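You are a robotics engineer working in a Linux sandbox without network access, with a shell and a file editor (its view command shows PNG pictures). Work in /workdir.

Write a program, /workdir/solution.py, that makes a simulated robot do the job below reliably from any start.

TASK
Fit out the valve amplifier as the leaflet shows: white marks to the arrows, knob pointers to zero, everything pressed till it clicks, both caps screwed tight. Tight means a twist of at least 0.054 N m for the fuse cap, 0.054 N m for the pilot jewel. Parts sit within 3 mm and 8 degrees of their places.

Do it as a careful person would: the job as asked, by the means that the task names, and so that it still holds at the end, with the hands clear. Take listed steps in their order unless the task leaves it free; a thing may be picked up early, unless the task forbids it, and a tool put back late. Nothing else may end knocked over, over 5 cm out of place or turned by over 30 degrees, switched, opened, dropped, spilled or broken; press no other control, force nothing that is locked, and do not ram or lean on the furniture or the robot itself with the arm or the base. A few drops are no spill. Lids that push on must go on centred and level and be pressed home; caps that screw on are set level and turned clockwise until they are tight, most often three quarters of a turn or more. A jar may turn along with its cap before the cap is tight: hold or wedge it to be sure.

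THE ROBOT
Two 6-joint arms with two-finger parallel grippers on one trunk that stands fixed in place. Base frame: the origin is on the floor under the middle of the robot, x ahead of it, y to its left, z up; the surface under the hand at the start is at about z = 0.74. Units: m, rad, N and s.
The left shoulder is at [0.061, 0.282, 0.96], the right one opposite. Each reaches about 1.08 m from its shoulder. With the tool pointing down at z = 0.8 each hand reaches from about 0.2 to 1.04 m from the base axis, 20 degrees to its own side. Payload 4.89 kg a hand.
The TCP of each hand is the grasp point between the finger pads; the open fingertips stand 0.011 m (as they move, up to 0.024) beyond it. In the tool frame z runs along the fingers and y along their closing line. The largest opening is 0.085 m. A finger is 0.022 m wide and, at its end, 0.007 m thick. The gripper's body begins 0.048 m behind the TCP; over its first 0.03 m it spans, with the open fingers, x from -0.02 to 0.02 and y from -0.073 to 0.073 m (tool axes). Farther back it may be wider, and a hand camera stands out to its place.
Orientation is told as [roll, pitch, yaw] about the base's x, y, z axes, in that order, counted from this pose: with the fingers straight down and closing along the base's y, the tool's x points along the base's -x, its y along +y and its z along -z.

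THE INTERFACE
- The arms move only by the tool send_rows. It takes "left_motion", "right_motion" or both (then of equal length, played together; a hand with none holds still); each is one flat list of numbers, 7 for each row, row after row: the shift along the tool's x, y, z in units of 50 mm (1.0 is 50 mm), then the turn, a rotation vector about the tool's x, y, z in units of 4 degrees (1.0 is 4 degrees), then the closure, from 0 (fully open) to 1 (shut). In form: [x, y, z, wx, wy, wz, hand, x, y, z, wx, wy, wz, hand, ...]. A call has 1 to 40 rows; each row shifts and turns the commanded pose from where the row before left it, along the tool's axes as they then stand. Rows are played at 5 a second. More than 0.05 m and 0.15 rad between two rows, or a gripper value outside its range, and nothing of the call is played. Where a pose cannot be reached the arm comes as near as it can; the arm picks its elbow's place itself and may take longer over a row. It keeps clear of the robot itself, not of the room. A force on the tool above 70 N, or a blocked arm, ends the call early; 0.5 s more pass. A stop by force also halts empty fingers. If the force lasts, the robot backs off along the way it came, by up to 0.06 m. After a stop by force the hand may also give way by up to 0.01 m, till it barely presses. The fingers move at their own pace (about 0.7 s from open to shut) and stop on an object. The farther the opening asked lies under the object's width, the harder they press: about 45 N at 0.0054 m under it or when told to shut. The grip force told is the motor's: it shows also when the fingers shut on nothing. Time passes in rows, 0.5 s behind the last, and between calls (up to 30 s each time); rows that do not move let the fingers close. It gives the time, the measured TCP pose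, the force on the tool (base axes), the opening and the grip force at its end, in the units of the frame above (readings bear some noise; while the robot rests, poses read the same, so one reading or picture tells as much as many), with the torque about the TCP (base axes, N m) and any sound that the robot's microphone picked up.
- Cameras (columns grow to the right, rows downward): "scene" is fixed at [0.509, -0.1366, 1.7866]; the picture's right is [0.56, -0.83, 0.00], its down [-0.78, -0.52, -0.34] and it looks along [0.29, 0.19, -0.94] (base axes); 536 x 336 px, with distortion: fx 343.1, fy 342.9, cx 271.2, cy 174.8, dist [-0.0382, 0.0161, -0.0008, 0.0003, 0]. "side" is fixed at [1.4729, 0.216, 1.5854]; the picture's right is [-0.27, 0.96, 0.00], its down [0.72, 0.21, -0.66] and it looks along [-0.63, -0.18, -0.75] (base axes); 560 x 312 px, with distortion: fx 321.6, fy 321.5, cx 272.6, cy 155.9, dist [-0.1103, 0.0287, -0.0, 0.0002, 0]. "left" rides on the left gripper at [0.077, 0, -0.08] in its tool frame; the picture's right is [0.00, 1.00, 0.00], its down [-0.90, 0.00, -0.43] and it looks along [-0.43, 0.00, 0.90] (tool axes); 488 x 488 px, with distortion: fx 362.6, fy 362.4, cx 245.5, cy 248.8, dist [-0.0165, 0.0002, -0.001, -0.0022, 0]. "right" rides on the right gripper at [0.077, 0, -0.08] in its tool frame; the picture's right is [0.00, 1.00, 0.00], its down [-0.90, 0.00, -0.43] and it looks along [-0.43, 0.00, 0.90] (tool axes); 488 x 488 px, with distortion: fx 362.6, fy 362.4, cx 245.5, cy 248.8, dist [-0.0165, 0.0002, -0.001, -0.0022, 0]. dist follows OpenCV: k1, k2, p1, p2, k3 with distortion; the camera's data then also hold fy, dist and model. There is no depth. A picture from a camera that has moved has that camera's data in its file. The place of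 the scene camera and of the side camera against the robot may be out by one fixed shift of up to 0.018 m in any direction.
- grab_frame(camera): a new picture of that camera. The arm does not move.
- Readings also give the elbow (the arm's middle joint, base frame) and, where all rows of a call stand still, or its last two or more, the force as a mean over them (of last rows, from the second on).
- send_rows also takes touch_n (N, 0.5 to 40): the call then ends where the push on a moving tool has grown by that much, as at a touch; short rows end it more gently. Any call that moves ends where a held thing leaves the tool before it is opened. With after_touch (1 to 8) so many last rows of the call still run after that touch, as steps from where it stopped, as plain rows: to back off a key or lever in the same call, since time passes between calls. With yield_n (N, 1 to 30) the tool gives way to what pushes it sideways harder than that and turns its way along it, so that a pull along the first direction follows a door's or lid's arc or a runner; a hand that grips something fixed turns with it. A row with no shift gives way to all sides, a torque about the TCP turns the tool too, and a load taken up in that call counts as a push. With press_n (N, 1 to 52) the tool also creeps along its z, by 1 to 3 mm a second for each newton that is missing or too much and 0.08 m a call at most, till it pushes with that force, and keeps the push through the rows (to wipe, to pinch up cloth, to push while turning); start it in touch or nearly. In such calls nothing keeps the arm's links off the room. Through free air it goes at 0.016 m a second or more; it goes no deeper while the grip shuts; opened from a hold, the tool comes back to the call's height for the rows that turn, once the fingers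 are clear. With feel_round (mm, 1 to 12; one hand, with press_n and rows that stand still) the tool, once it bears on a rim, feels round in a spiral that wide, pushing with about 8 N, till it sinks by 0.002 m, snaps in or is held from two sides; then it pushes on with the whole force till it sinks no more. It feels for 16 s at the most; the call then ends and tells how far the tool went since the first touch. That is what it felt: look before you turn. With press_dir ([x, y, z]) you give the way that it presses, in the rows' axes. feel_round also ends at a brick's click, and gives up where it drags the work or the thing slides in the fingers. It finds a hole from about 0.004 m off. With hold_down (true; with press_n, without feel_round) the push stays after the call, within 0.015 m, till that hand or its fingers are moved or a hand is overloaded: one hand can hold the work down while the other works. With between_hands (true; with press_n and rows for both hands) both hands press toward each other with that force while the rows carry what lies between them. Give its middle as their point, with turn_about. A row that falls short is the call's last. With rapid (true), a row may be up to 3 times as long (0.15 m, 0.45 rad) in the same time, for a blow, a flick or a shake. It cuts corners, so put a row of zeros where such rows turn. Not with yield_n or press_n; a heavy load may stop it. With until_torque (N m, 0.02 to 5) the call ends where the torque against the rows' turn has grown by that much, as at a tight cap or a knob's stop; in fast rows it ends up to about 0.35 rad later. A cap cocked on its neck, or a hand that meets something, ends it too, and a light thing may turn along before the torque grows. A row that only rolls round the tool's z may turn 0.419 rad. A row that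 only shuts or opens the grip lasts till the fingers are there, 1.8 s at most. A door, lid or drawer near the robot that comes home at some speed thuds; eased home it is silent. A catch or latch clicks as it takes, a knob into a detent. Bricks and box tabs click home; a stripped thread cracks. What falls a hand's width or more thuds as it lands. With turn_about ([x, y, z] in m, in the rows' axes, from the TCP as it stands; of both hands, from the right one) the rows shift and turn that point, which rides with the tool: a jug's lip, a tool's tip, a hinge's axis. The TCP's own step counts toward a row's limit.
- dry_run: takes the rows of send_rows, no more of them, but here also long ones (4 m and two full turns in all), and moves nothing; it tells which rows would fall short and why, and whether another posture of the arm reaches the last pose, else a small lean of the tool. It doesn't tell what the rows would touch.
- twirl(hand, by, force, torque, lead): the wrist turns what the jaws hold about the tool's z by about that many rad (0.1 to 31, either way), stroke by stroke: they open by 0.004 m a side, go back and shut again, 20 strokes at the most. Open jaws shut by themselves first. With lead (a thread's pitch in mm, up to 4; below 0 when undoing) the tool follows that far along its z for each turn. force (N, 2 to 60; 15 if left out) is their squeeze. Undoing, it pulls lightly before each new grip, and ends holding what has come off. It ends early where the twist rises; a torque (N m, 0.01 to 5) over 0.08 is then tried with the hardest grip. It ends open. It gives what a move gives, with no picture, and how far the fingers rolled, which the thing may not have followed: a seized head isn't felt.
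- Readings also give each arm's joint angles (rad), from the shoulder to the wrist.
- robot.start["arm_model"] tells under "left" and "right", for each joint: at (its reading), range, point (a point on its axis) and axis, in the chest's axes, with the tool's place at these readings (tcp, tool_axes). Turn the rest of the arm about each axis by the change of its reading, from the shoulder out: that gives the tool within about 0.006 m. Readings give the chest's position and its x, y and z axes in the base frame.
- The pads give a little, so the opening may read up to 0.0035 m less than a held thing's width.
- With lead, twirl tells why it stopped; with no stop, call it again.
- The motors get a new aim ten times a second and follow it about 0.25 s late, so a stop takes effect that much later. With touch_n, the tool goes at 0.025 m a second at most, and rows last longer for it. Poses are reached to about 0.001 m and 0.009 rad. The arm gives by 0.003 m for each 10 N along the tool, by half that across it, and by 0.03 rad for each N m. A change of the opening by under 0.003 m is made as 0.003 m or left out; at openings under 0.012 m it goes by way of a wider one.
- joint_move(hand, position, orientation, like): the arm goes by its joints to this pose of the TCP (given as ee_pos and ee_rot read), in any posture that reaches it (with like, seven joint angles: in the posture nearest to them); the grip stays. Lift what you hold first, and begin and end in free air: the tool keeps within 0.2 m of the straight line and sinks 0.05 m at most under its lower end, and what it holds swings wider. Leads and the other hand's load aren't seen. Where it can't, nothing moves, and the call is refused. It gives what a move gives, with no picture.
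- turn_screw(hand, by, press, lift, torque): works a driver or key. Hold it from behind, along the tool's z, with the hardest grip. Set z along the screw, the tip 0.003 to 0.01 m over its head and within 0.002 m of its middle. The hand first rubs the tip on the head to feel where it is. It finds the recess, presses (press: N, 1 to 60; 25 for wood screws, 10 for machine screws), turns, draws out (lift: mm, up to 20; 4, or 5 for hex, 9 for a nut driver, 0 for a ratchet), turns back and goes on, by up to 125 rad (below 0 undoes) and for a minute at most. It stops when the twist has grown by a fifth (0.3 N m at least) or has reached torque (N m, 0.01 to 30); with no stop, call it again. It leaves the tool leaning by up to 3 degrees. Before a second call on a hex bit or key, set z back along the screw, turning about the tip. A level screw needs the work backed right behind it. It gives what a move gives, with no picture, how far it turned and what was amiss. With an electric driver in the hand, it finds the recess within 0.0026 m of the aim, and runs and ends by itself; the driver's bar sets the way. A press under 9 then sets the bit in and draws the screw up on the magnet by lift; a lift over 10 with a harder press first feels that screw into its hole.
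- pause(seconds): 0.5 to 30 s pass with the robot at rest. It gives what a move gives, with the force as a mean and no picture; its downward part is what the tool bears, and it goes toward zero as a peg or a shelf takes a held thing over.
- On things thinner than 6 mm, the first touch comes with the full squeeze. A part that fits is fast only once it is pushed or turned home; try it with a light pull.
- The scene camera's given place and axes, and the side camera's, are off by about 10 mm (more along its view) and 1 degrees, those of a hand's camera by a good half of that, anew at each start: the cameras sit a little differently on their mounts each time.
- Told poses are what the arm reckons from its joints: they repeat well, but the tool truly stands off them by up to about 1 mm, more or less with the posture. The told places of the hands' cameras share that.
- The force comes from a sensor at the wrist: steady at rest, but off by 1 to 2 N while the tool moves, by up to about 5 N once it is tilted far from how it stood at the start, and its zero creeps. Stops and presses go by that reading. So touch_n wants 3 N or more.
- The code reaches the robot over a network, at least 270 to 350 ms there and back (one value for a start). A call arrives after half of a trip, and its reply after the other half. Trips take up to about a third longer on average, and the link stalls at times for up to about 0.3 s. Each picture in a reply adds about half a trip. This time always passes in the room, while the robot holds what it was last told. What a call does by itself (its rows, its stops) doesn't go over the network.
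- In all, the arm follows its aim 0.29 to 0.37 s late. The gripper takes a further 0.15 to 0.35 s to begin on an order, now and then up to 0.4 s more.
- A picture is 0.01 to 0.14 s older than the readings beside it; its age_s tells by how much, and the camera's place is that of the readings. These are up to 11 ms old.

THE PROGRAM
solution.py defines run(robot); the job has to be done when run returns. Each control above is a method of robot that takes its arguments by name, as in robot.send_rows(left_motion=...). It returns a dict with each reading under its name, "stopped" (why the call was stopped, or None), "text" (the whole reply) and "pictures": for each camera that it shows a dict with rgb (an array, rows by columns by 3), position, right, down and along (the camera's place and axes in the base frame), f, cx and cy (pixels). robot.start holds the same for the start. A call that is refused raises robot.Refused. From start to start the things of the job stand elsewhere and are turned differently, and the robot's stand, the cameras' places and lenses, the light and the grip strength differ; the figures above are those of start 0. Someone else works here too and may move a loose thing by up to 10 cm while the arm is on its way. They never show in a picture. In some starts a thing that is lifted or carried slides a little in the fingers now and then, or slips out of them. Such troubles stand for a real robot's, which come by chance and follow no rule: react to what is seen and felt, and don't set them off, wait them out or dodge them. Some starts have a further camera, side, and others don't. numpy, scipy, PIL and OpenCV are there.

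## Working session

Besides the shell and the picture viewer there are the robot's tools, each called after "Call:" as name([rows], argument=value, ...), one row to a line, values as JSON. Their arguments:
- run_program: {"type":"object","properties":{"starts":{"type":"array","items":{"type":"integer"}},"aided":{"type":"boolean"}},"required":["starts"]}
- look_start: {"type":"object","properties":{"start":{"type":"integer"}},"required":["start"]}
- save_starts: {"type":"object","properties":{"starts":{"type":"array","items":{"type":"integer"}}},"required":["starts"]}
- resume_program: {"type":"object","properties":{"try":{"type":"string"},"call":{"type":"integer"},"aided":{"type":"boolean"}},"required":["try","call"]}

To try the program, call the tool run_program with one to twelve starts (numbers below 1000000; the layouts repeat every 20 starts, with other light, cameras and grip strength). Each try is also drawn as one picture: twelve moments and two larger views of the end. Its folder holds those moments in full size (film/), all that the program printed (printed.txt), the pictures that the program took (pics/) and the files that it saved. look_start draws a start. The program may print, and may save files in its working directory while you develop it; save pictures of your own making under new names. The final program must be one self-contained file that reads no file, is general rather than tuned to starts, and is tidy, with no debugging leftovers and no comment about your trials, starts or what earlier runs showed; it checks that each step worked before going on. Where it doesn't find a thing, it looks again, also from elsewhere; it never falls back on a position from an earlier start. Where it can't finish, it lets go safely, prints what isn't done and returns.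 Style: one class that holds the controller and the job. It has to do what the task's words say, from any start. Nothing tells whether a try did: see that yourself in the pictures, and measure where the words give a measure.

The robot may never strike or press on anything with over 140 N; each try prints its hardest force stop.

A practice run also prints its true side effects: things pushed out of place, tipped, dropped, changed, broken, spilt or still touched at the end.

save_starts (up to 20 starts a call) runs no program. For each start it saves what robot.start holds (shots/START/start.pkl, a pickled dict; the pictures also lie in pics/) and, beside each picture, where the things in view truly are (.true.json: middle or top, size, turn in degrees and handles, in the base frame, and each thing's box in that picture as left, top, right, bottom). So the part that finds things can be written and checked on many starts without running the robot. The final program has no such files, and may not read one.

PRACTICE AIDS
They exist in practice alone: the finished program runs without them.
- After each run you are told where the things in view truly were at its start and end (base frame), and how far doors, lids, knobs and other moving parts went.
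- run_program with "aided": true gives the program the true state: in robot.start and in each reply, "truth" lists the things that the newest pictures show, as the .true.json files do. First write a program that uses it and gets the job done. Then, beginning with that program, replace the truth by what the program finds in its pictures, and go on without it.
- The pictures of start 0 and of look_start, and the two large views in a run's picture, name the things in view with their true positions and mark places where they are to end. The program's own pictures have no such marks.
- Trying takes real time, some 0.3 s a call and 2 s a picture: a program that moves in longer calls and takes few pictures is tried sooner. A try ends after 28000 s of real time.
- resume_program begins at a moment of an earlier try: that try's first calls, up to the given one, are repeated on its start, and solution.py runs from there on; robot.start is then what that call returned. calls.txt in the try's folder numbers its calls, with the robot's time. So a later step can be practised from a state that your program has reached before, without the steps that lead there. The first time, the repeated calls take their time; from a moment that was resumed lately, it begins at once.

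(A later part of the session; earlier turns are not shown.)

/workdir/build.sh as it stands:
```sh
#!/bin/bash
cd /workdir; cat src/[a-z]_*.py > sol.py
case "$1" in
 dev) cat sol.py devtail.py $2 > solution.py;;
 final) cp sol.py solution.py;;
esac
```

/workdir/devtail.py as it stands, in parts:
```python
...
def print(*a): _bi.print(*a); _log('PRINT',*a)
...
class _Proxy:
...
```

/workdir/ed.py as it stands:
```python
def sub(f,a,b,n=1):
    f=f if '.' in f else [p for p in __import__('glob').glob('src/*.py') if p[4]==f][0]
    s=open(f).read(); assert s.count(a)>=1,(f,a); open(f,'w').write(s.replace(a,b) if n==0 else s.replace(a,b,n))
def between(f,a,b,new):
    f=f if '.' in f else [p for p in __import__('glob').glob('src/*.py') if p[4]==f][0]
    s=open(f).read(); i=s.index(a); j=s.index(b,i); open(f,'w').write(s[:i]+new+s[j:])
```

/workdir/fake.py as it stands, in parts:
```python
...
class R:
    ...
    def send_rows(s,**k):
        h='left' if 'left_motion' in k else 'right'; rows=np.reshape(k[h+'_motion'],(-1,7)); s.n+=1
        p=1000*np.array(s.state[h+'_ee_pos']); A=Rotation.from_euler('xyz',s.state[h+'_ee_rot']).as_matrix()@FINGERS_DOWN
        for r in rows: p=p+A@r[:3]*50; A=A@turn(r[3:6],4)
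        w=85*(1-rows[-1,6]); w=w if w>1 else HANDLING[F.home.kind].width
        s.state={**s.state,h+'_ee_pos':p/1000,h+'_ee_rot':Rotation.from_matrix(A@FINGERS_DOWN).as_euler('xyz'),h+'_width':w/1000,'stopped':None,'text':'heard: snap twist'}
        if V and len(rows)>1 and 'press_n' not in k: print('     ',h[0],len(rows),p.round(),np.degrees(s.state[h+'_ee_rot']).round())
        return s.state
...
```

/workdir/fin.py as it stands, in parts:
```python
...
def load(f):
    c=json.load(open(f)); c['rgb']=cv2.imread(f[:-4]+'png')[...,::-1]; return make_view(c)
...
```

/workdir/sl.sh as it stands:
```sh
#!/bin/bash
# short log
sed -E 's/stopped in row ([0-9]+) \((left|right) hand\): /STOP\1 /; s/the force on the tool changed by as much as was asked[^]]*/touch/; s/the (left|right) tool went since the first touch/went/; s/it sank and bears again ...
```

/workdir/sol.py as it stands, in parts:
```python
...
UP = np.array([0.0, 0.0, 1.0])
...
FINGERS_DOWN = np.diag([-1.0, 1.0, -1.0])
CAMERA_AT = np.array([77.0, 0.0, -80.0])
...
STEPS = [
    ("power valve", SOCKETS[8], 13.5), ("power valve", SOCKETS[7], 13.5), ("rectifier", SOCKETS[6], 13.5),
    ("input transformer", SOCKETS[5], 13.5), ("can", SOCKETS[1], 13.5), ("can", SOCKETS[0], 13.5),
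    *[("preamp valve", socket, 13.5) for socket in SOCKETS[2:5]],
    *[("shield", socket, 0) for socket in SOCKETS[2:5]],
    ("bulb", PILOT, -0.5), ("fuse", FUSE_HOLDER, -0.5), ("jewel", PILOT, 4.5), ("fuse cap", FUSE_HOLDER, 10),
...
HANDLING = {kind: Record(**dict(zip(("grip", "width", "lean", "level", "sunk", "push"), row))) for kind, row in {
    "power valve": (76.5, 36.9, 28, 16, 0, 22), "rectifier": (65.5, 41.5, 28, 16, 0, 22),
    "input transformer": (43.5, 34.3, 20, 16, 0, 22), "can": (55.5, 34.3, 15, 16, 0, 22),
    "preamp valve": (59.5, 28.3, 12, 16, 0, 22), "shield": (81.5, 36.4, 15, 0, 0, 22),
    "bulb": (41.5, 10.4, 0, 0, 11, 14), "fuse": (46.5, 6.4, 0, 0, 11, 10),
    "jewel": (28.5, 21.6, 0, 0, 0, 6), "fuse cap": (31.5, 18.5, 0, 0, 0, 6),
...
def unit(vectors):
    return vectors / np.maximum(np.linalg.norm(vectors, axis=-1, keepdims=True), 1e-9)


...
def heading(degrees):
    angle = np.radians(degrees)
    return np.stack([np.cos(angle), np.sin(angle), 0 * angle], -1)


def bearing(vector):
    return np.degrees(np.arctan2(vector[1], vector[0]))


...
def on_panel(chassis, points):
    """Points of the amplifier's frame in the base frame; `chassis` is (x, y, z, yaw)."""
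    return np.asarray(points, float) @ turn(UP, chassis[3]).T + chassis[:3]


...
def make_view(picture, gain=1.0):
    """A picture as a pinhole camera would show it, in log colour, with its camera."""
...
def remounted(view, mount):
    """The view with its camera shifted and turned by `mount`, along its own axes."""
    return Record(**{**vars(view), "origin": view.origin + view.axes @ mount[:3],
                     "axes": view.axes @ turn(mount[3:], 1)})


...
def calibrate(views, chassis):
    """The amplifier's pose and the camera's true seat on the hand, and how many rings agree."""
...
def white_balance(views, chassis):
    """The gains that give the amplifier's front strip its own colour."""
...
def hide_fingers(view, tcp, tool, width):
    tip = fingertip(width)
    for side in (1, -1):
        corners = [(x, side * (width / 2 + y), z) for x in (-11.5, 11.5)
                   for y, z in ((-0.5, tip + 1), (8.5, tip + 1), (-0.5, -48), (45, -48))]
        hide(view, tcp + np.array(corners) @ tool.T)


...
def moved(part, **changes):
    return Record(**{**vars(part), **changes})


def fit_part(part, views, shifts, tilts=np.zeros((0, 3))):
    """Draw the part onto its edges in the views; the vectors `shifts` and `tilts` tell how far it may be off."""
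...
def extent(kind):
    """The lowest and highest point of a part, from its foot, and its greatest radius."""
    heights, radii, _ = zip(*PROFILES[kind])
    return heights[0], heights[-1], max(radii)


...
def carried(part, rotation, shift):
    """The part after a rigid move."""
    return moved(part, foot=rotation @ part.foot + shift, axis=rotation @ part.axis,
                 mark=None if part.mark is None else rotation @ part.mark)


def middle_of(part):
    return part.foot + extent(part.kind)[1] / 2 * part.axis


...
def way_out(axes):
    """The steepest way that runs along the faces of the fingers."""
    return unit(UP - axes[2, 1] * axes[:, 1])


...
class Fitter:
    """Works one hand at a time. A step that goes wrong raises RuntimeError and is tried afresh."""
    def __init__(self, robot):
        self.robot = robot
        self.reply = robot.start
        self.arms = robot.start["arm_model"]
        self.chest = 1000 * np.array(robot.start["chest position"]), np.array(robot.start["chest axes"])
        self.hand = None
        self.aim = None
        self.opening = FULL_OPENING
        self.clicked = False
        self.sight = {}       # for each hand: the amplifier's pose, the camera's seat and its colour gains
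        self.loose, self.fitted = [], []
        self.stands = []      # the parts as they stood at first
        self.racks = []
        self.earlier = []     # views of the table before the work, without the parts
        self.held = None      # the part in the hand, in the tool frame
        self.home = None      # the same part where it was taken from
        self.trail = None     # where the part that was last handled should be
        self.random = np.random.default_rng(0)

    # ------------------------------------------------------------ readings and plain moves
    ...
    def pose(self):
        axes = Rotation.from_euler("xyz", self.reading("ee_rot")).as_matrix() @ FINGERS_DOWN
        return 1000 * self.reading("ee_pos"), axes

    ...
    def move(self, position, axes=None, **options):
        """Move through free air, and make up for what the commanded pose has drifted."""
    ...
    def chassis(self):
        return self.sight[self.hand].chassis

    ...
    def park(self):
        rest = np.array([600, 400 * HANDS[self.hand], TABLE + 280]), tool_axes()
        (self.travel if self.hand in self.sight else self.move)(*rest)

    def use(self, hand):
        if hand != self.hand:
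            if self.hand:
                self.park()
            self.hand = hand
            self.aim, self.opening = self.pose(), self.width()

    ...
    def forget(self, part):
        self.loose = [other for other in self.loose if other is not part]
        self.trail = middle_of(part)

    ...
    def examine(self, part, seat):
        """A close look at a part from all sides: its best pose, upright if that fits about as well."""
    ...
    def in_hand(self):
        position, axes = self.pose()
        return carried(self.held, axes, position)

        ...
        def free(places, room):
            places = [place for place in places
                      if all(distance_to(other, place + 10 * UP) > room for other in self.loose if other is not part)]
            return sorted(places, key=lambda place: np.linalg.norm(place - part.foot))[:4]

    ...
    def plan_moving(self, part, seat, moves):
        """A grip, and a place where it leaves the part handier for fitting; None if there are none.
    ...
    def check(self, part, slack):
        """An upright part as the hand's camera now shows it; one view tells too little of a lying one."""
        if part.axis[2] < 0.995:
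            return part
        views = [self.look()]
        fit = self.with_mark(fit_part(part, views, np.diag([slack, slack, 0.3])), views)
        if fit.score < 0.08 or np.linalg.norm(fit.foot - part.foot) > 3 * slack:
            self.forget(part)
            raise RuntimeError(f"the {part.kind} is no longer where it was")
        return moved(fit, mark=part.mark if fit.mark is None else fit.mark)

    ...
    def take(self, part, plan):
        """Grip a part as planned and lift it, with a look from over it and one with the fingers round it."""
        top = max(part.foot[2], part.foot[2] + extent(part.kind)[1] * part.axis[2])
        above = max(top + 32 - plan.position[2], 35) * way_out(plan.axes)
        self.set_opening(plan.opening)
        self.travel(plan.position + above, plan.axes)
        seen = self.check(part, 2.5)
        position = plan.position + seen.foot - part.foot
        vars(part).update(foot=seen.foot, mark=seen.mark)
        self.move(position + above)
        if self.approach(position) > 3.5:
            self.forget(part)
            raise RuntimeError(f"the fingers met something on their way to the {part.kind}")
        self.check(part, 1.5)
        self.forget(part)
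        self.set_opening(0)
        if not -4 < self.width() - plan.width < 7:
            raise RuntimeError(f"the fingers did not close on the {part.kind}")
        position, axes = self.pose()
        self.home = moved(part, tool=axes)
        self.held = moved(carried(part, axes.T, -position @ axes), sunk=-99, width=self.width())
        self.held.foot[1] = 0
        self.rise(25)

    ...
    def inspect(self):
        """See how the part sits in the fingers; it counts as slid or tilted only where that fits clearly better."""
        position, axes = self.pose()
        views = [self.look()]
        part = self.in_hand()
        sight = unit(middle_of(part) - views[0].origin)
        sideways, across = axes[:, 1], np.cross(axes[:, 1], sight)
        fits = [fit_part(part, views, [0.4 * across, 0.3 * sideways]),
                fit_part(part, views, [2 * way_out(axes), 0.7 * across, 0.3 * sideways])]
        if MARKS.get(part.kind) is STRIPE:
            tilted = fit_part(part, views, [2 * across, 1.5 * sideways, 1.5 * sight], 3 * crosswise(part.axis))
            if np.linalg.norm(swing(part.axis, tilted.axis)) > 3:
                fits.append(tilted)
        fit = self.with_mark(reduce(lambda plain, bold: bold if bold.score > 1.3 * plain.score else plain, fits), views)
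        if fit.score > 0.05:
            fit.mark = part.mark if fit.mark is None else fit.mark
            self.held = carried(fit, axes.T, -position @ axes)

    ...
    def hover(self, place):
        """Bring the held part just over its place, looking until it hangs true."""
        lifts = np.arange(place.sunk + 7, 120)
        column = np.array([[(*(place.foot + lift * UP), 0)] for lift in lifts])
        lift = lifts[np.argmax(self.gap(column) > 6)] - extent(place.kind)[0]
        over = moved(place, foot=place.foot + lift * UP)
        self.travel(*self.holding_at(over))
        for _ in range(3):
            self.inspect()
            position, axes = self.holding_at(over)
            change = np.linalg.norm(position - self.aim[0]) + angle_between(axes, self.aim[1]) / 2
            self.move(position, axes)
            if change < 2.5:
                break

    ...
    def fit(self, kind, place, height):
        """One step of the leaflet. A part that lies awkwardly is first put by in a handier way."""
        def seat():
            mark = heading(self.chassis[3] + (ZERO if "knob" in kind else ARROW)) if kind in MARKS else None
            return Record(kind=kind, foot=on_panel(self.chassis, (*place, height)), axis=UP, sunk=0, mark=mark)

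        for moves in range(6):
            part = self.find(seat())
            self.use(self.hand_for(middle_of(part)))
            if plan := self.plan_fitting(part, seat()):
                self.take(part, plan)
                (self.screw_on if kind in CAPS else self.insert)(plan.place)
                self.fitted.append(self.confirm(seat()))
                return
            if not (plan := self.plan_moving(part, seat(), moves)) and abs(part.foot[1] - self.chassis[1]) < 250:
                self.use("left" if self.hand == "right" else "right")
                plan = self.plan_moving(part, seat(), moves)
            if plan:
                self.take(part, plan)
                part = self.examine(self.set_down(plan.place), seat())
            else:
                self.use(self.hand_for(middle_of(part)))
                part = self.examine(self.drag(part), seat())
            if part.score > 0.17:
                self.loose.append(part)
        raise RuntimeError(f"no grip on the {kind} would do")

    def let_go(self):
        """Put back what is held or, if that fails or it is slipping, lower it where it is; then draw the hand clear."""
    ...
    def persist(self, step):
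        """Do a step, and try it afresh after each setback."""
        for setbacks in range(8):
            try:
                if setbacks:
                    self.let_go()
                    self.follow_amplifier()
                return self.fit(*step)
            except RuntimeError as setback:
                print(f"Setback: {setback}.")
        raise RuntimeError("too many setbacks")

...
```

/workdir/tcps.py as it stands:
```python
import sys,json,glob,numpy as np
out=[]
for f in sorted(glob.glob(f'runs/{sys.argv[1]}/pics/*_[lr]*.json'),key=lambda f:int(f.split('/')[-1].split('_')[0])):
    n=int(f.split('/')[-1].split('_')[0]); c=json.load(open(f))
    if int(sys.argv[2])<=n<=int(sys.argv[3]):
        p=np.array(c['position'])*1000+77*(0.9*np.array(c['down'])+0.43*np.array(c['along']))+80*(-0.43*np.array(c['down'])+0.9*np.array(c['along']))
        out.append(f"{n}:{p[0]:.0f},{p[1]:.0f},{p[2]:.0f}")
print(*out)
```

```bash
cd /workdir && python - <<'E'
from ed import *
sub('e','''        fits = [fit_part(part, views, [0.4 * across, 0.3 * sideways]),
                fit_part(part, views, [2 * way_out(axes), 0.7 * across, 0.3 * sideways])]
''','''        slid = [fit_part(moved(part, foot=part.foot - drop * way_out(axes)), views,
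                         [2 * way_out(axes), 0.7 * across, 0.3 * sideways])
                for drop in np.arange(0, extent(part.kind)[1] / 3, 6)]
        fits = [fit_part(part, views, [0.4 * across, 0.3 * sideways]), max(slid, key=lambda fit: fit.score)]
''')
sub('e','''            fit.mark = part.mark if fit.mark is None else fit.mark
            self.held = carried(''','''            if fit.mark is None or part.mark is not None and fit.mark @ part.mark < 0.87:
                fit.mark = part.mark   # a part can't spin far between the fingers
            self.held = carried(''')
sub('e','''        """Bring the held part just over its place, looking until it hangs true."""''','''        """Bring the held part over its place, with room for it to have slid, and look until it hangs true."""''')
sub('e','''> 6)] - extent(place.kind)[0]''','''> 6)] - extent(place.kind)[0] + 10''')
sub('e','''        self.trail = None     # where the part that was last handled should be
''','''        self.trail = None     # where the part that was last handled should be
        self.fumbles = 0      # grips that have failed in a row
''')
sub('e','''        self.move(position + above)
        if self.approach''','''        self.move(position + above)
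        self.fumbles += 1
        if self.approach''')
sub('e','''        position, axes = self.pose()
        self.home = moved(part, tool=axes)''','''        position, axes = self.pose()
        self.home, self.fumbles = moved(part, tool=axes), 0''')
sub('e','''        self.forget(part)
        radius, options = extent(part.kind)[2], []''','''        self.forget(part)
        self.fumbles = 0
        radius, options = extent(part.kind)[2], []''')
between('e','''            if not (plan := self.plan_moving(part, seat(), moves))''','''            if plan:
                self.take(part, plan)
                part = self.examine(self.set_down''','''            if self.fumbles < 2 or abs(part.axis[2]) > 0.7:
                plan = self.plan_moving(part, seat(), moves)
                if not plan and abs(part.foot[1] - self.chassis[1]) < 250:
                    self.use("left" if self.hand == "right" else "right")
                    plan = self.plan_moving(part, seat(), moves)
''')
sub('e','''A part that lies awkwardly is first put by in a handier way."""''','''A part that lies awkwardly is first put by in a handier way, or dragged free."""''')
sub('e','for setbacks in range(8):','for setbacks in range(12):')
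E
./build.sh; awk 'length>120' sol.py; sed -n '/    def fit(self/,/no grip on/p' sol.py
cat > sl2.py <<'E'
# wider slide search on recorded in-hand pictures: false alarms, and recovery from a wrong prior
from sol import *
import pickle,re,sys
def nums(s): return np.array([float(x) for x in re.findall(r'-?\d+\.?\d*(?:e[-+]\d+)?',s)])
def test(p):
    f=open(f'runs/{p}/rec.pkl','rb'); pickle.load(f); R=[None]
    try:
        while 1: R.append(pickle.load(f))
    except EOFError: pass
    L=open(f'runs/{p}/log.txt').read().split('\n'); S={}; out=[]; rng=np.random.default_rng(0)
    for i,l in enumerate(L):
        if m:=re.match(r'  (\d+) look (\w+)',l): n,h=int(m[1]),m[2]
        if m:=re.match(r'    \[.*?\] \[(.*?)\] \[(.*?)\]',l): S[h]=(nums(m[1]),nums(m[2]))
        if m:=re.match(r'INSPECT <([a-z ]+) \[(.*?)\] ax\[(.*?)\] m(\S+) s([\d.]+)>',l):
            part=Record(kind=m[1],foot=nums(m[2]),axis=unit(nums(m[3])),sunk=-99,mark=None,width=0)
            F=Fitter.__new__(Fitter); F.hand=h; F.reply=next(R[k][2] for k in range(n,0,-1) if R[k][0]!='grab_frame')
            F.sight={h:Record(mount=S[h][0],gain=S[h][1])}; F.robot=Record(grab_frame=lambda camera:R[n][2])
            pos,ax=F.pose(); res=[]
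            for up in (0,rng.uniform(5,max(8,extent(part.kind)[1]/3))):
                F.held=carried(moved(part,foot=part.foot+up*way_out(ax)),ax.T,-pos@ax); F.inspect()
                res+=[up,np.linalg.norm(F.in_hand().foot-part.foot)]
            out.append((p,n,part.kind,part.axis[2],*res[1:]))
    return out
if __name__=='__main__':
    from multiprocessing import Pool
    O=sum(Pool(4).map(test,[f'021_start{s}' for s in range(200,208)]+['027_start312','027_start405','027_start406','024_start0','024_start8','024_start12']),[])
    print(len(O),'looks; off >3 mm with a true prior:',[(o[0][-3:],o[1],o[2],round(o[3],1),round(o[4],1)) for o in O if o[4]>3])
    for k in HANDLING:
        e=np.array([o[6] for o in O if o[2]==k and o[3]>.9]); print(k,len(e),'found within 3 mm: %.2f'%(e<3).mean())
E
OMP_NUM_THREADS=1 timeout 560 python sl2.py
```

```text
    def fit(self, kind, place, height):
        """One step of the leaflet. A part that lies awkwardly is first put by in a handier way, or dragged free."""
        def seat():
            mark = heading(self.chassis[3] + (ZERO if "knob" in kind else ARROW)) if kind in MARKS else None
            return Record(kind=kind, foot=on_panel(self.chassis, (*place, height)), axis=UP, sunk=0, mark=mark)

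        for moves in range(6):
            part = self.find(seat())
            self.use(self.hand_for(middle_of(part)))
            if plan := self.plan_fitting(part, seat()):
                self.take(part, plan)
                (self.screw_on if kind in CAPS else self.insert)(plan.place)
                self.fitted.append(self.confirm(seat()))
                return
            if self.fumbles < 2 or abs(part.axis[2]) > 0.7:
                plan = self.plan_moving(part, seat(), moves)
                if not plan and abs(part.foot[1] - self.chassis[1]) < 250:
                    self.use("left" if self.hand == "right" else "right")
                    plan = self.plan_moving(part, seat(), moves)
            if plan:
                self.take(part, plan)
                part = self.examine(self.set_down(plan.place), seat())
            else:
                self.use(self.hand_for(middle_of(part)))
                part = self.examine(self.drag(part), seat())
            if part.score > 0.17:
                self.loose.append(part)
        raise RuntimeError(f"no grip on the {kind} would do")
308 looks; off >3 mm with a true prior: [('rt8', 582, 'fuse', np.float64(1.0), np.float64(9.1)), ('t12', 637, 'fuse', np.float64(1.0), np.float64(7.5))]
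power valve 34 found within 3 mm: 1.00
rectifier 16 found within 3 mm: 1.00
input transformer 14 found within 3 mm: 1.00
can 32 found within 3 mm: 1.00
preamp valve 49 found within 3 mm: 1.00
shield 45 found within 3 mm: 1.00
bulb 14 found within 3 mm: 1.00
fuse 24 found within 3 mm: 0.46
jewel 13 found within 3 mm: 1.00
fuse cap 13 found within 3 mm: 1.00
red knob 14 found within 3 mm: 1.00
cream knob 26 found within 3 mm: 1.00
black knob 13 found within 3 mm: 1.00
```

```bash
cd /workdir && python - <<'E'
from ed import *
sub('e','''        slid = [fit_part(moved(part, foot=part.foot - drop * way_out(axes)), views,
                         [2 * way_out(axes), 0.7 * across, 0.3 * sideways])
                for drop in np.arange(0, extent(part.kind)[1] / 3, 6)]
''','''        (_, high, radius), steepest = extent(part.kind), way_out(axes)
        starts = [moved(part, foot=part.foot - drop * steepest) for drop in np.arange(0, min(high / 3, 2 * radius), 6)]
        slid = [fit_part(start, views, [2 * steepest, 0.7 * across, 0.3 * sideways]) for start in starts]
''')
E
cat > dump.py <<'E'

def _persist(F,step):
    _pickle.dump({k:(vars(v) if isinstance(v,Record) else v) for k,v in vars(F).items() if k in('arms','chest','sight','loose','stands','racks')},open('state.pkl','wb'))
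    raise LookupError('dev stop')
Fitter.persist=_persist
E
./build.sh dev dump.py; awk 'length>120' sol.py
```

```text
(no output)
```

Call:
run_program(starts=[611], aided=true)

```text
start 611: the program ran to its end; ended at 228 s after 110 calls; force stops 0; side effects: none; picture: runs/037_start611/film.png
truly, at the start (base frame, m): mains fuse middle [0.758, 0.335, 0.765], turned -90.0 degrees; rectifier valve middle [0.925, 0.405, 0.802], turned -75.0 degrees; power valve middle [0.925, 0.265, 0.802], turned -75.0 degrees; power valve middle [0.925, 0.335, 0.802], turned -89.0 degrees; can capacitor middle [0.84, 0.265, 0.787], turned -101.0 degrees; can capacitor middle [0.84, 0.405, 0.787], turned -112.0 degrees; input transformer middle [0.84, 0.335, 0.78], turned -96.0 degrees; preamp valve middle [0.925, -0.225, 0.791], turned -95.0 degrees; preamp valve middle [0.925, -0.295, 0.791], turned -113.0 degrees; preamp valve middle [0.925, -0.365, 0.791], turned -113.0 degrees; valve shield middle [0.84, -0.225, 0.791], turned -90.0 degrees; valve shield middle [0.84, -0.295, 0.791], turned -90.0 degrees; valve shield middle [0.84, -0.365, 0.791], turned -90.0 degrees; pilot bulb middle [0.758, 0.265, 0.763], turned -90.0 degrees; fuse cap middle [0.69, 0.37, 0.762], turned -90.0 degrees; pilot jewel middle [0.69, 0.3, 0.764], turned -90.0 degrees
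truly, at the end (base frame, m): mains fuse middle [0.758, 0.335, 0.765], turned -90.0 degrees; rectifier valve middle [0.925, 0.405, 0.802], turned -75.0 degrees; power valve middle [0.925, 0.265, 0.802], turned -75.0 degrees; power valve middle [0.925, 0.335, 0.802], turned -89.0 degrees; can capacitor middle [0.84, 0.265, 0.787], turned -101.0 degrees; can capacitor middle [0.84, 0.405, 0.787], turned -112.0 degrees; input transformer middle [0.84, 0.335, 0.78], turned -96.0 degrees; preamp valve middle [0.925, -0.225, 0.791], turned -95.0 degrees; preamp valve middle [0.925, -0.295, 0.791], turned -113.0 degrees; preamp valve middle [0.925, -0.365, 0.791], turned -113.0 degrees; valve shield middle [0.84, -0.225, 0.791], turned -90.0 degrees; valve shield middle [0.84, -0.295, 0.791], turned -90.0 degrees; valve shield middle [0.84, -0.365, 0.791], turned -90.0 degrees; pilot bulb middle [0.758, 0.265, 0.763], turned -90.0 degrees; fuse cap middle [0.69, 0.37, 0.762], turned -90.0 degrees; pilot jewel middle [0.69, 0.3, 0.764], turned -90.0 degrees
Stopped: dev stop. Not fitted: power valve, power valve, rectifier, input transformer, can, can, preamp valve, preamp valve, preamp valve, shield, shield, shield, bulb, fuse, jewel, fuse cap, red knob, cream knob, cream knob, black knob
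```

```bash
cd /workdir && ls runs/037_start611; python tcps.py 036_start611 330 371; cat > t608.py <<'E'
from sol import *
import json,glob
def load(n):
    f=glob.glob(f'runs/036_start608/pics/{n:03d}_left.json')[0]; c=json.load(open(f)); c['rgb']=cv2.imread(f[:-4]+'png')[...,::-1]
    r,d,a=(np.array(c[k]) for k in('right','down','along')); x=unit(-.9*d-.43*a); ax=np.column_stack([x,r,np.cross(x,r)]); ax=Rotation.from_matrix(ax).as_matrix()
    return c,np.array(c['position'])*1000-ax@CAMERA_AT,ax
ns=sorted(int(f.split('/')[-1][:3]) for f in glob.glob('runs/036_start608/pics/*_left.json'))[1:7]
V=[]
for n in ns:
    c,p,ax=load(n); v=make_view(c); hide_fingers(v,p,ax,85); V.append(v)
ch,mount,ag=calibrate(V,np.array([837,20,797.5,0.])); gain=white_balance([remounted(v,mount) for v in V],ch); print(ch,ag)
_,p0,a0=load(238); part=Record(kind='can',foot=np.array([840,265,764.5]),axis=UP,sunk=-99,mark=heading(169.),width=0)
for n in (247,257):
    c,p,ax=load(n); F=Fitter.__new__(Fitter); F.hand='left'; F.sight={'left':Record(mount=mount,gain=gain)}
    F.reply={'left_ee_pos':p/1000,'left_ee_rot':Rotation.from_matrix(ax@FINGERS_DOWN).as_euler('xyz'),'left_width':.0343}
    F.robot=Record(grab_frame=lambda camera:{'pictures':{'left':c}})
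    F.held=carried(part,a0.T,-p0@a0); b=F.in_hand(); F.inspect(); q=F.in_hand(); print(n,b.foot.round(1),'->',q.foot.round(1),round(bearing(b.mark)),round(bearing(q.mark)),q.score)
E
OMP_NUM_THREADS=1 python t608.py
```

```text
calls.txt
film
film.png
log.txt
pics
printed.txt
rec.pkl
solution.py
state.pkl
331:837,-70,892 339:837,-70,909 345:839,-224,868 348:839,-224,831 356:700,21,924 359:779,-9,953 361:814,-9,954 363:762,22,953 365:779,52,953 368:775,51,952 371:689,-308,931
[8.36115371e+02 2.04244810e+01 7.96692553e+02 5.77856495e-02] 55
247 [837.4 110.6 831.9] -> [836.6 110.5 810.5] -180 178 0.26224422563237454
257 [837.7 110.8 831.3] -> [836.8 110.6 810.1] -178 180 0.26527358944051677
```

```bash
cd /workdir && python - <<'E'
import glob,pickle,base64,zlib
pics=sorted(int(f.split('/')[-1].split('_')[0]) for f in glob.glob('runs/036_start611/pics/*.png') if not f.split('/')[-1].startswith('000'))
g=[l.split()[0] for l in open('runs/036_start611/calls.txt') if 'grab_frame' in l]
print(len(pics),len(g),'call',g[pics.index(356)])
s=base64.b64encode(zlib.compress(open('runs/037_start611/state.pkl','rb').read())).decode()
open('res611.py','w').write(f'''
import base64 as _b, zlib as _z
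def run(robot):
    global _F
    st=_pickle.loads(_z.decompress(_b.b64decode("{s}")))
    robot.start.setdefault("arm_model",st["arms"])
    F=_F=Fitter(_Proxy(robot)); vars(F).update(st); F.use("right")
    for kind,place,h in STEPS[:9]:
        F.fitted.append(Record(kind=kind,foot=on_panel(F.chassis,(*place,h)),axis=UP,sunk=0,mark=None))
    sh=max((p for p in F.loose if p.kind=="shield"),key=lambda p:p.foot[1])
    F.loose=[p for p in F.loose if p is not sh and p.kind not in [s[0] for s in STEPS[:9]]]
    F.trail=middle_of(sh)
    try: F.persist(STEPS[9]); print("done")
    except Exception: print(_tb.format_exc()[-500:])
    F.let_go(); F.park()
''')
E
./build.sh dev res611.py
```

```text
214 214 call 320
```

Call:
resume_program(try="runs/036_start611", call=320, aided=true)

```text
start 611: the program ran to its end; ended at 1593 s after 447 calls; force stops 0; side effects: none; picture: runs/038_start611/film.png
truly, at the start (base frame, m): mains fuse middle [0.758, 0.335, 0.765], turned -90.0 degrees; rectifier valve middle [0.925, 0.405, 0.802], turned -75.0 degrees; power valve middle [0.925, 0.265, 0.802], turned -75.0 degrees; power valve middle [0.925, 0.335, 0.802], turned -89.0 degrees; can capacitor middle [0.84, 0.265, 0.787], turned -101.0 degrees; can capacitor middle [0.84, 0.405, 0.787], turned -112.0 degrees; input transformer middle [0.84, 0.335, 0.78], turned -96.0 degrees; preamp valve middle [0.925, -0.225, 0.791], turned -95.0 degrees; preamp valve middle [0.925, -0.295, 0.791], turned -113.0 degrees; preamp valve middle [0.925, -0.365, 0.791], turned -113.0 degrees; valve shield middle [0.84, -0.225, 0.791], turned -90.0 degrees; valve shield middle [0.84, -0.295, 0.791], turned -90.0 degrees; valve shield middle [0.84, -0.365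, 0.791], turned -90.0 degrees; pilot bulb middle [0.758, 0.265, 0.763], turned -90.0 degrees; fuse cap middle [0.69, 0.37, 0.762], turned -90.0 degrees; pilot jewel middle [0.69, 0.3, 0.764], turned -90.0 degrees
truly, at the end (base frame, m): mains fuse middle [0.758, 0.335, 0.765], turned -90.0 degrees; rectifier valve middle [0.918, 0.075, 0.849], turned -90.0 degrees; power valve middle [0.917, -0.05, 0.848], turned -90.0 degrees; power valve middle [0.917, 0.012, 0.849], turned -90.0 degrees; can capacitor middle [0.838, 0.11, 0.834], turned -90.0 degrees; can capacitor middle [0.837, 0.17, 0.834], turned -90.0 degrees; input transformer middle [0.837, -0.13, 0.827], turned -91.0 degrees; preamp valve middle [0.838, 0.05, 0.837], turned -89.0 degrees; preamp valve middle [0.837, -0.01, 0.837], turned -88.0 degrees; preamp valve middle [0.837, -0.07, 0.837], turned -87.0 degrees; valve shield middle [0.837, 0.05, 0.84], turned -39.0 degrees; valve shield middle [0.84, -0.295, 0.791], turned -90.0 degrees; valve shield middle [0.84, -0.365, 0.791], turned -90.0 degrees; pilot bulb middle [0.758, 0.265, 0.763], turned -90.0 degrees; fuse cap middle [0.69, 0.37, 0.762], turned -90.0 degrees; pilot jewel middle [0.69, 0.3, 0.764], turned -90.0 degrees
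Setback: the fingers met something on their way to the shield.
Setback: the fingers met something on their way to the shield.
Setback: the fingers met something on their way to the shield.
Setback: the fingers met something on their way to the shield.
Setback: the fingers met something on their way to the shield.
Setback: the shield slipped out of the fingers.
done
```

```bash
cd /workdir && grep -E "^(PRINT|DRAG|TAKE|EXAMINED|SET_DOWN|CONFIRMED|   plan|   no plan)|STOP|stopped" runs/038_start611/log.txt | ./sl.sh 190 | head -50
```

```text
 no plan
 plan [710.4 -181.8 774.4] [-8.6 -50. 4.6] w36 <shield [682. -179.4 749.2] ax[0. 0. 100.] m- s0.41> [7.2 38.6 -10.6]
TAKE <shield [814.5 -184.1 768.1] ax[-100. 1.3 1.5] m- s0.41> 
 46 t=704 r 4 {'tn': 6} p=[708.8 -175.8 806.9] r=[-16.6 -48.8 12.3] F=[-5.7 0.3 -3. ] Tz=-0.02 w=48.1 ['STOP2 touch]
PRINT Setback: the fingers met something on their way to the shield.
 no plan
 plan [709.3 -183. 775.8] [-1.4 -48.8 0.5] w36 <shield [682. -179.4 749.2] ax[0. 0. 100.] m- s0.41> [0. 40.7 -0. ]
TAKE <shield [814.4 -183.6 769. ] ax[-100. 0.4 0.8] m- s0.41> 
 94 t=817 r 4 {'tn': 6} p=[709.5 -182.1 804.1] r=[-2.4 -49.3 1.9] F=[-0.1 0.9 -0.6] Tz=-0.13 w=47.1 ['STOP3 touch]
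PRINT Setback: the fingers met something on their way to the shield.
 no plan
DRAG <shield [814.5 -183.3 768.8] ax[-100. 0.2 0.8] m- s0.40>
 145 t=928 r 12 {'tn': 3} p=[766.6 -181. 809.2] r=[-0.2 0. -14.9] F=[-0.7 0.5 0.1] Tz=0.02 w=0.0 ['STOP12 touch]
 no plan
 plan [711.7 -183.7 779. ] [-3.4 -45.1 2.6] w36 <shield [682. -179.4 749.2] ax[0. 0. 100.] m- s0.35> [-0.5 43.3 0.6]
TAKE <shield [815.3 -183.6 767.5] ax[-100. -0.8 3. ] m- s0.35> 
 169 t=981 r 4 {'tn': 6} p=[710.2 -181.1 805.9] r=[-6.7 -44.8 5.7] F=[-5.4 0.5 -4.1] Tz=-0.04 w=48.3 ['STOP2 touch]
PRINT Setback: the fingers met something on their way to the shield.
 no plan
 plan [710.9 -184.3 779.5] [2. -37.5 -0.9] w36 <shield [682. -179.4 749.2] ax[0. 0. 100.] m- s0.41> [-0.1 51.7 0.1]
TAKE <shield [815.3 -184. 767.9] ax[-100. 0.1 1.4] m- s0.41> 
 220 t=1097 r 4 {'tn': 6} p=[711.1 -185.3 806.7] r=[3.1 -37.8 -2. ] F=[-2.5 0.3 -0.1] Tz=-0.02 w=44.4 ['STOP3 touch]
PRINT Setback: the fingers met something on their way to the shield.
 no plan
DRAG <shield [815.5 -184. 768. ] ax[-100. 0.1 1.3] m- s0.42>
 278 t=1215 r 12 {'tn': 3} p=[776.5 -183. 809.2] r=[0.1 0.3 -15.2] F=[-0.7 -0.2 0.9] Tz=0.0 w=0.0 ['STOP12 touch]
 no plan
 plan [711.2 -183.5 777.4] [-3.9 -44.1 2.6] w36 <shield [682. -179.4 749.2] ax[0. 0. 100.] m- s0.37> [-0. 44.8 0. ]
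TAKE <shield [816.5 -183.6 767.6] ax[-100. -0.5 2. ] m- s0.37> 
 299 t=1266 r 4 {'tn': 6} p=[709.7 -181.9 806.8] r=[-7. -44.2 5.7] F=[-4.1 0.9 -1.8] Tz=-0.07 w=43.2 ['STOP2 touch]
PRINT Setback: the fingers met something on their way to the shield.
 no plan
 plan [782. -199.6 783.2] [47.4 1.5 0.1] w36 <shield [706.7 -164.7 767.4] ax[-57.4 81.9 0. ] m- s0.41> [0.5 0.3 -55. ]
TAKE <shield [816.3 -183.9 768.3] ax[-100. -0.3 1.5] m- s0.41> 
SET_DOWN <shield [706.7 -164.7 767.4] ax[-57.4 81.9 0. ] m- s0.41>
 349 t=1383 r 4 p=[782.3 -198.8 897.8] r=[47.7 1.2 0.6] F=[1. -2.6 -0.9] Tz=0.12 w=0.0 ['STOP3 the held thing left the tool']
PRINT Setback: the shield slipped out of the fingers.
 no plan
 plan [794.7 -202.5 786.8] [22. -33.2 -9.6] w36 <shield [682. -179.4 749.2] ax[0. 0. 100.] m- s0.43> [57. 8.2 -81.8]
TAKE <shield [818.8 -194.4 768.3] ax[-99.9 3. 1.7] m- s0.43> 
SET_DOWN <shield [682. -179.4 749.2] ax[0. 0. 100.] m- s0.43>
 404 t=1508 r 8 {'tn': 3} p=[684.5 -200.6 771.6] r=[-0.2 57.4 -81.8] F=[2.1 -1.9 1.7] Tz=0.24 w=37.5 ['STOP8 touch]
TAKE <shield [681.5 -178.9 749.1] ax[0. 0. 100.] m- s0.35> 
 437 t=1576 r 40 {'tn': 3} p=[838.9 49.5 879.8] r=[0.7 -14.7 -0.4] F=[-0.5 -1.1 0.4] Tz=0.0 w=37.3 ['STOP40 touch]
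CONFIRMED <shield [836.8 50.5 797.8] ax[0.1 0.1 100. ] m- s0.47> [-0.4 0.1 -0.4] TRUE valve shi d[0.2 -0.6 -0.9] mark -129.0 tilt 0
PRINT done
```

```bash
cd /workdir; grep -A9 "^DRAG" runs/038_start611/log.txt | ./sl.sh 150; sed -n '/    def drag(self/,/get at it/p' sol.py
```

```text
DRAG <shield [814.5 -183.3 768.8] ax[-100. 0.2 0.8] m- s0.40>
 143 t=921 r 1 p=[778.1 -181. 862.1] r=[-0.2 -0.1 -119.8] F=[-1.2 0.1 -0.1] Tz=0.0 w=0.0 
 144 t=924 r 14 p=[766.6 -181.3 836.8] r=[-0.2 0. -14.8] F=[-0.5 0.4 -0.8] Tz=0.02 w=0.0 
 145 t=928 r 12 {'tn': 3} p=[766.6 -181. 809.2] r=[-0.2 0. -14.9] F=[-0.7 0.5 0.1] Tz=0.02 w=0.0 ['STOP12 touch]
 146 t=929 r 1 p=[766.6 -180.8 809.1] r=[-0.2 0. -14.9] F=[-1.5 0.6 3.5] Tz=0.01 w=0.0 
 147 t=932 r 8 {'tn': 8} p=[792.4 -195.9 809. ] r=[-0.2 0.1 -14.9] F=[-3.3 0.3 2. ] Tz=0.01 w=0.0 
 148 t=933 r 3 p=[792.3 -196.3 837. ] r=[-0.2 -0.1 -14.9] F=[-1.1 -0.1 -0.2] Tz=-0.01 w=0.0 
EXAMINE <shield [831.8 -193.3 768.8] ax[-100. 0.2 0.8] m- s0.40> <shield [837.1 50.5 798.2] ax[0. 0. 100.] m- s0.00>
 149 t=935 r 5 p=[738. -194.1 856.7] r=[0. -25. 0.2] F=[-0.8 0.5 -1.4] Tz=-0.06 w=0.0 
 150 t=936 r 1 p=[738.4 -193. 855.7] r=[-0.1 -24.9 0.1] F=[-0.2 0. -0.7] Tz=-0.02 w=0.0 
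--
DRAG <shield [815.5 -184. 768. ] ax[-100. 0.1 1.3] m- s0.42>
 276 t=1208 r 1 p=[779.8 -180.4 860.4] r=[-0.2 0.2 -120. ] F=[-1.4 0.4 -0.6] Tz=-0.01 w=0.0 
 277 t=1211 r 14 p=[776.9 -183.1 835. ] r=[0.1 0.3 -15.1] F=[-0.5 0. 0.4] Tz=0.0 w=0.0 
 278 t=1215 r 12 {'tn': 3} p=[776.5 -183. 809.2] r=[0.1 0.3 -15.2] F=[-0.7 -0.2 0.9] Tz=0.0 w=0.0 ['STOP12 touch]
 279 t=1216 r 1 p=[776.5 -182.9 809.2] r=[0.1 0.3 -15.2] F=[-1.9 -0.3 4. ] Tz=0.0 w=0.0 
 280 t=1218 r 8 {'tn': 8} p=[802.1 -198.3 808.5] r=[0.1 0.5 -15.2] F=[-3.4 0.6 3.2] Tz=0.0 w=0.0 
 281 t=1220 r 3 p=[802.3 -198.7 836.9] r=[0.1 0.3 -15.2] F=[-1.4 0.3 -0.9] Tz=-0.02 w=0.0 
EXAMINE <shield [832.8 -194. 768. ] ax[-100. 0.1 1.3] m- s0.42> <shield [837.1 50.5 798.2] ax[0. 0. 100.] m- s0.00>
 282 t=1222 r 6 p=[738.6 -194.3 855.2] r=[0.2 -25. 0.1] F=[-0.3 0.5 -0.7] Tz=-0.06 w=0.0 
 283 t=1224 r 1 p=[738.7 -194.3 855.2] r=[0.1 -24.9 0.1] F=[-0.3 0.8 -1.1] Tz=-0.09 w=85.1 
    def drag(self, part):
        """Press the shut fingers on a part that can't be gripped and draw it into the open; gives its likely pose."""
        self.forget(part)
        self.fumbles = 0
        radius, options = extent(part.kind)[2], []
        slants = (0, -9), (0, 0), (0, 9), (20, 11), (35, 11), (50, 11)
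        for way in heading(np.arange(0, 360, 30)):
            ahead = part_balls(part) + np.pad(np.outer((10, 30, 60), way) + 12 * UP, ((0, 0), (0, 1)))[:, None]
            room = self.gap(ahead).sum() - 5 * way[0]
            for yaw, (lean, aside) in product(range(-120, 121, 15), slants):
                axes = tool_axes(yaw, lean)
                start = middle_of(part) + radius * (UP - 0.3 * way) - axes @ (aside, 0, FINGERTIP)
                path = start + np.array([0 * way, 15 * way, 30 * way, 25 * UP]) - 2 * UP
                if (clear := min(self.gap(placed(hand_balls(0), path, axes)).min(), 4)) > -1:
                    cost = 0.1 * lean - room - 6 * clear - 3 * abs(way @ axes[:, 0]) + self.random.normal(scale=2)
                    options.append((cost, start, axes, way))
        for _, start, axes, way in sorted(options, key=lambda option: option[0]):
            if self.reaches_all([(start, axes)], 60):
                self.set_opening(0)
                self.travel(start + 25 * UP, axes)
                self.slide(start - 4 * UP, pace=2.5, touch_n=3)
                self.slide(self.aim[0] - 2 * UP)
                self.slide(self.aim[0] + 30 * way, pace=4, touch_n=8)
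                self.rise(30)
                return moved(part, foot=part.foot + 20 * way)
        raise RuntimeError(f"the {part.kind} lies where the hand can't get at it")
```

```bash
cd /workdir && grep -E "^(14[4-8]|46[4-8]) " runs/038_start611/calls.txt; cp solution.py dev_res611.py; cat > solution.py <<'E'
def run(robot):
    def show(r):
        t=[t for t in robot.grab_frame(camera="right")["truth"] if "shield" in t["name"]]
        print(r["right_ee_pos"], r["right_wrist_force"], [(x["centre"], x["yaw"]) for x in t][:1])
    show(robot.start)
    show(robot.send_rows(right_motion=[0,0,-0.2,0,0,0,1]*3))
    show(robot.pause(seconds=3))
E
```

```text
144 303.8 s grab_frame
145 305.2 s send_rows
146 308.3 s send_rows
147 308.6 s grab_frame
148 311.2 s send_rows
464 924.5 s send_rows
465 928.0 s send_rows
466 929.1 s send_rows
467 931.7 s send_rows
468 933.2 s send_rows
```

Call:
resume_program(try="runs/038_start611", call=467, aided=true)

```text
start 611: the program ran to its end; ended at 938 s after 5 calls; force stops 0; side effects: none; picture: runs/039_start611/film.png
truly, at the start (base frame, m): mains fuse middle [0.758, 0.335, 0.765], turned -90.0 degrees; rectifier valve middle [0.925, 0.405, 0.802], turned -75.0 degrees; power valve middle [0.925, 0.265, 0.802], turned -75.0 degrees; power valve middle [0.925, 0.335, 0.802], turned -89.0 degrees; can capacitor middle [0.84, 0.265, 0.787], turned -101.0 degrees; can capacitor middle [0.84, 0.405, 0.787], turned -112.0 degrees; input transformer middle [0.84, 0.335, 0.78], turned -96.0 degrees; preamp valve middle [0.925, -0.225, 0.791], turned -95.0 degrees; preamp valve middle [0.925, -0.295, 0.791], turned -113.0 degrees; preamp valve middle [0.925, -0.365, 0.791], turned -113.0 degrees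; valve shield middle [0.84, -0.225, 0.791], turned -90.0 degrees; valve shield middle [0.84, -0.295, 0.791], turned -90.0 degrees; valve shield middle [0.84, -0.365, 0.791], turned -90.0 degrees; pilot bulb middle [0.758, 0.265, 0.763], turned -90.0 degrees; fuse cap middle [0.69, 0.37, 0.762], turned -90.0 degrees; pilot jewel middle [0.69, 0.3, 0.764], turned -90.0 degrees
truly, at the end (base frame, m): mains fuse middle [0.758, 0.335, 0.765], turned -90.0 degrees; rectifier valve middle [0.918, 0.075, 0.849], turned -90.0 degrees; power valve middle [0.917, -0.05, 0.848], turned -90.0 degrees; power valve middle [0.917, 0.012, 0.849], turned -90.0 degrees; can capacitor middle [0.838, 0.11, 0.834], turned -90.0 degrees; can capacitor middle [0.837, 0.17, 0.834], turned -90.0 degrees; input transformer middle [0.837, -0.13, 0.827], turned -91.0 degrees; preamp valve middle [0.838, 0.05, 0.837], turned -89.0 degrees; preamp valve middle [0.837, -0.01, 0.837], turned -88.0 degrees; preamp valve middle [0.837, -0.07, 0.837], turned -87.0 degrees; valve shield middle [0.772, -0.185, 0.767], turned 90.0 degrees; valve shield middle [0.84, -0.295, 0.791], turned -90.0 degrees; valve shield middle [0.84, -0.365, 0.791], turned -90.0 degrees; pilot bulb middle [0.758, 0.265, 0.763], turned -90.0 degrees; fuse cap middle [0.69, 0.37, 0.762], turned -90.0 degrees; pilot jewel middle [0.69, 0.3, 0.764], turned -90.0 degrees
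[0.7924, -0.1961, 0.8089] [-3.3, 0.3, 2.0] [([0.772, -0.188, 0.768], 90.0)]
[0.7924, -0.1965, 0.8375] [-1.0, -0.2, -0.9] [([0.772, -0.185, 0.767], 90.0)]
[0.7924, -0.1965, 0.8372] [-0.8, 0.3, -0.8] [([0.772, -0.185, 0.767], 90.0)]
```

```bash
cd /workdir && for f in runs/0[23]*/log.txt; do awk -v f=$f '/^DRAG/{d=$0} /^EXAMINED/&&d{print f, substr(d,1,62), "=>", substr($0,9,60); d=""}' $f; done | sed -E 's/ +/ /g; s/runs.//; s/.log.txt//'; cat inject.py | tail -22
```

```text
def _seed(F): return int(abs(np.sum(F.robot.start['pictures']['scene']['rgb'],dtype=np.int64)))
_play=Fitter.play
def _play2(self,rows,**o):
    if _ARMED[0] is not None and self.held and not o:
        c=np.cumsum([50*np.linalg.norm(r[:3]) for r in rows])
        if c[-1]<_ARMED[0]: _ARMED[0]-=c[-1]
        else:
            k=int(np.argmax(c>=_ARMED[0])); _ARMED[0]=None; _log('INJECT',k,len(rows))
            rows=list(rows[:k+4]); rows+=[np.zeros(6)]*(k+7-len(rows)); op=1-(self.held.width+7)/85
            motion=[float(v) for i,row in enumerate(rows) for v in (*row,op if k<=i else 1.0)]
            self.robot.send_rows(**{f'{self.hand}_motion':motion})
            r=self.robot.send_rows(**{f'{self.hand}_motion':[0.]*6+[1.]}); self.note(r); return r['stopped']
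    return _play(self,rows,**o)
Fitter.play=_play2
_persist=Fitter.persist; _RNG=[]
def _persist2(F,step):
    if not _RNG: _RNG.append(np.random.default_rng(_seed(F))); _RNG.append(set(_RNG[0].choice(20,_NDROPS,replace=False))); _RNG.append(0)
    rng,drops,i=_RNG; _RNG[2]+=1
    _ARMED[0]=(rng.uniform(10,100) if rng.random()<0.6 else rng.uniform(100,330)) if i in drops else None
    return _persist(F,step)
Fitter.persist=_persist2
_NDROPS=4
```

```bash
cd /workdir && grep -c "^DRAG" runs/0[23]*/log.txt | grep -v ":0"; for f in $(grep -l "^DRAG" runs/0[23]*/log.txt); do echo $f; grep -E "^(DRAG|EXAMINEED|EXAMINED)" $f | sed -E 's/ +/ /g' | grep -A1 "^DRAG" | cut -c1-110 | head -12; done
```

```text
runs/023_start10/log.txt:1
runs/024_start0/log.txt:18
runs/024_start11/log.txt:1
runs/038_start611/log.txt:2
runs/023_start10/log.txt
DRAG <fuse [780.1 170.1 828.2] ax[ 0. 0. -100.] m- s0.17>
EXAMINEED <fuse [778.5 202.9 799.1] ax[ 6.1 -99.8 -0.3] m- s0.21> TRUE mains fus d[ 0.5 -0.1 1. ] mark 94.0 ti
runs/024_start0/log.txt
DRAG <fuse [740.4 299.5 752.1] ax[-15.6 98.8 0.9] m- s0.24>
EXAMINEED <fuse [735.2 330.3 751.3] ax[ 19.3 -97.8 7.5] m- s0.17> TRUE mains fus d[-0.3 0.2 -0.5] mark -78.0 t
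DRAG <fuse [735.2 330.3 751.3] ax[ 19.3 -97.8 7.5] m- s0.17>
EXAMINEED <fuse [735.2 330.6 750.6] ax[ 19.4 -97.3 12.9] m- s0.17> TRUE mains fus d[-0.3 -0.3 -0.6] mark -78.0
DRAG <fuse [735.2 330.6 750.6] ax[ 19.4 -97.3 12.9] m- s0.17>
EXAMINEED <fuse [740.9 299.5 751.3] ax[-17.2 98.5 2.6] m- s0.27> TRUE mains fus d[-0.2 -0. 0.3] mark -78.0 til
DRAG <fuse [740.9 299.5 751.3] ax[-17.2 98.5 2.6] m- s0.27>
EXAMINEED <fuse [740.9 299.6 753.4] ax[-17. 98.4 -4.8] m- s0.17> TRUE mains fus d[-0.2 -0.1 -0.6] mark -78.0 t
DRAG <fuse [740.9 299.6 753.4] ax[-17. 98.4 -4.8] m- s0.17>
EXAMINEED <fuse [741.2 299.4 752.8] ax[-18.3 98.3 -0.1] m- s0.18> TRUE mains fus d[-0.3 0.1 -0.8] mark -78.0 t
DRAG <fuse [741.2 299.4 752.8] ax[-18.3 98.3 -0.1] m- s0.18>
EXAMINEED <fuse [741.2 299.4 753.2] ax[-18.6 98.2 -3.6] m- s0.17> TRUE mains fus d[-0.2 0.1 -0.6] mark -78.0 t
runs/024_start11/log.txt
DRAG <power valve [893.8 223. 778.1] ax[-100. -0.3 1.8] m- s0.19>
EXAMINEED <power valve [892.9 222.6 777.2] ax[-99.9 0.9 3.5] m- s0.24> TRUE power val d[0.9 0.1 0.5] mark -180
runs/038_start611/log.txt
DRAG <shield [ 814.5 -183.3 768.8] ax[-100. 0.2 0.8] m- s0.40>
EXAMINEED <shield [ 815.3 -183.6 767.5] ax[-100. -0.8 3. ] m- s0.35> TRUE valve shi d[-0.2 -1.1 -1.8] mark 0.0
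--
DRAG <shield [ 815.5 -184. 768. ] ax[-100. 0.1 1.3] m- s0.42>
EXAMINEED <shield [ 816.5 -183.6 767.6] ax[-100. -0.5 2. ] m- s0.37> TRUE valve shi d[-0.4 -1.1 -1.5] mark 0.0
```

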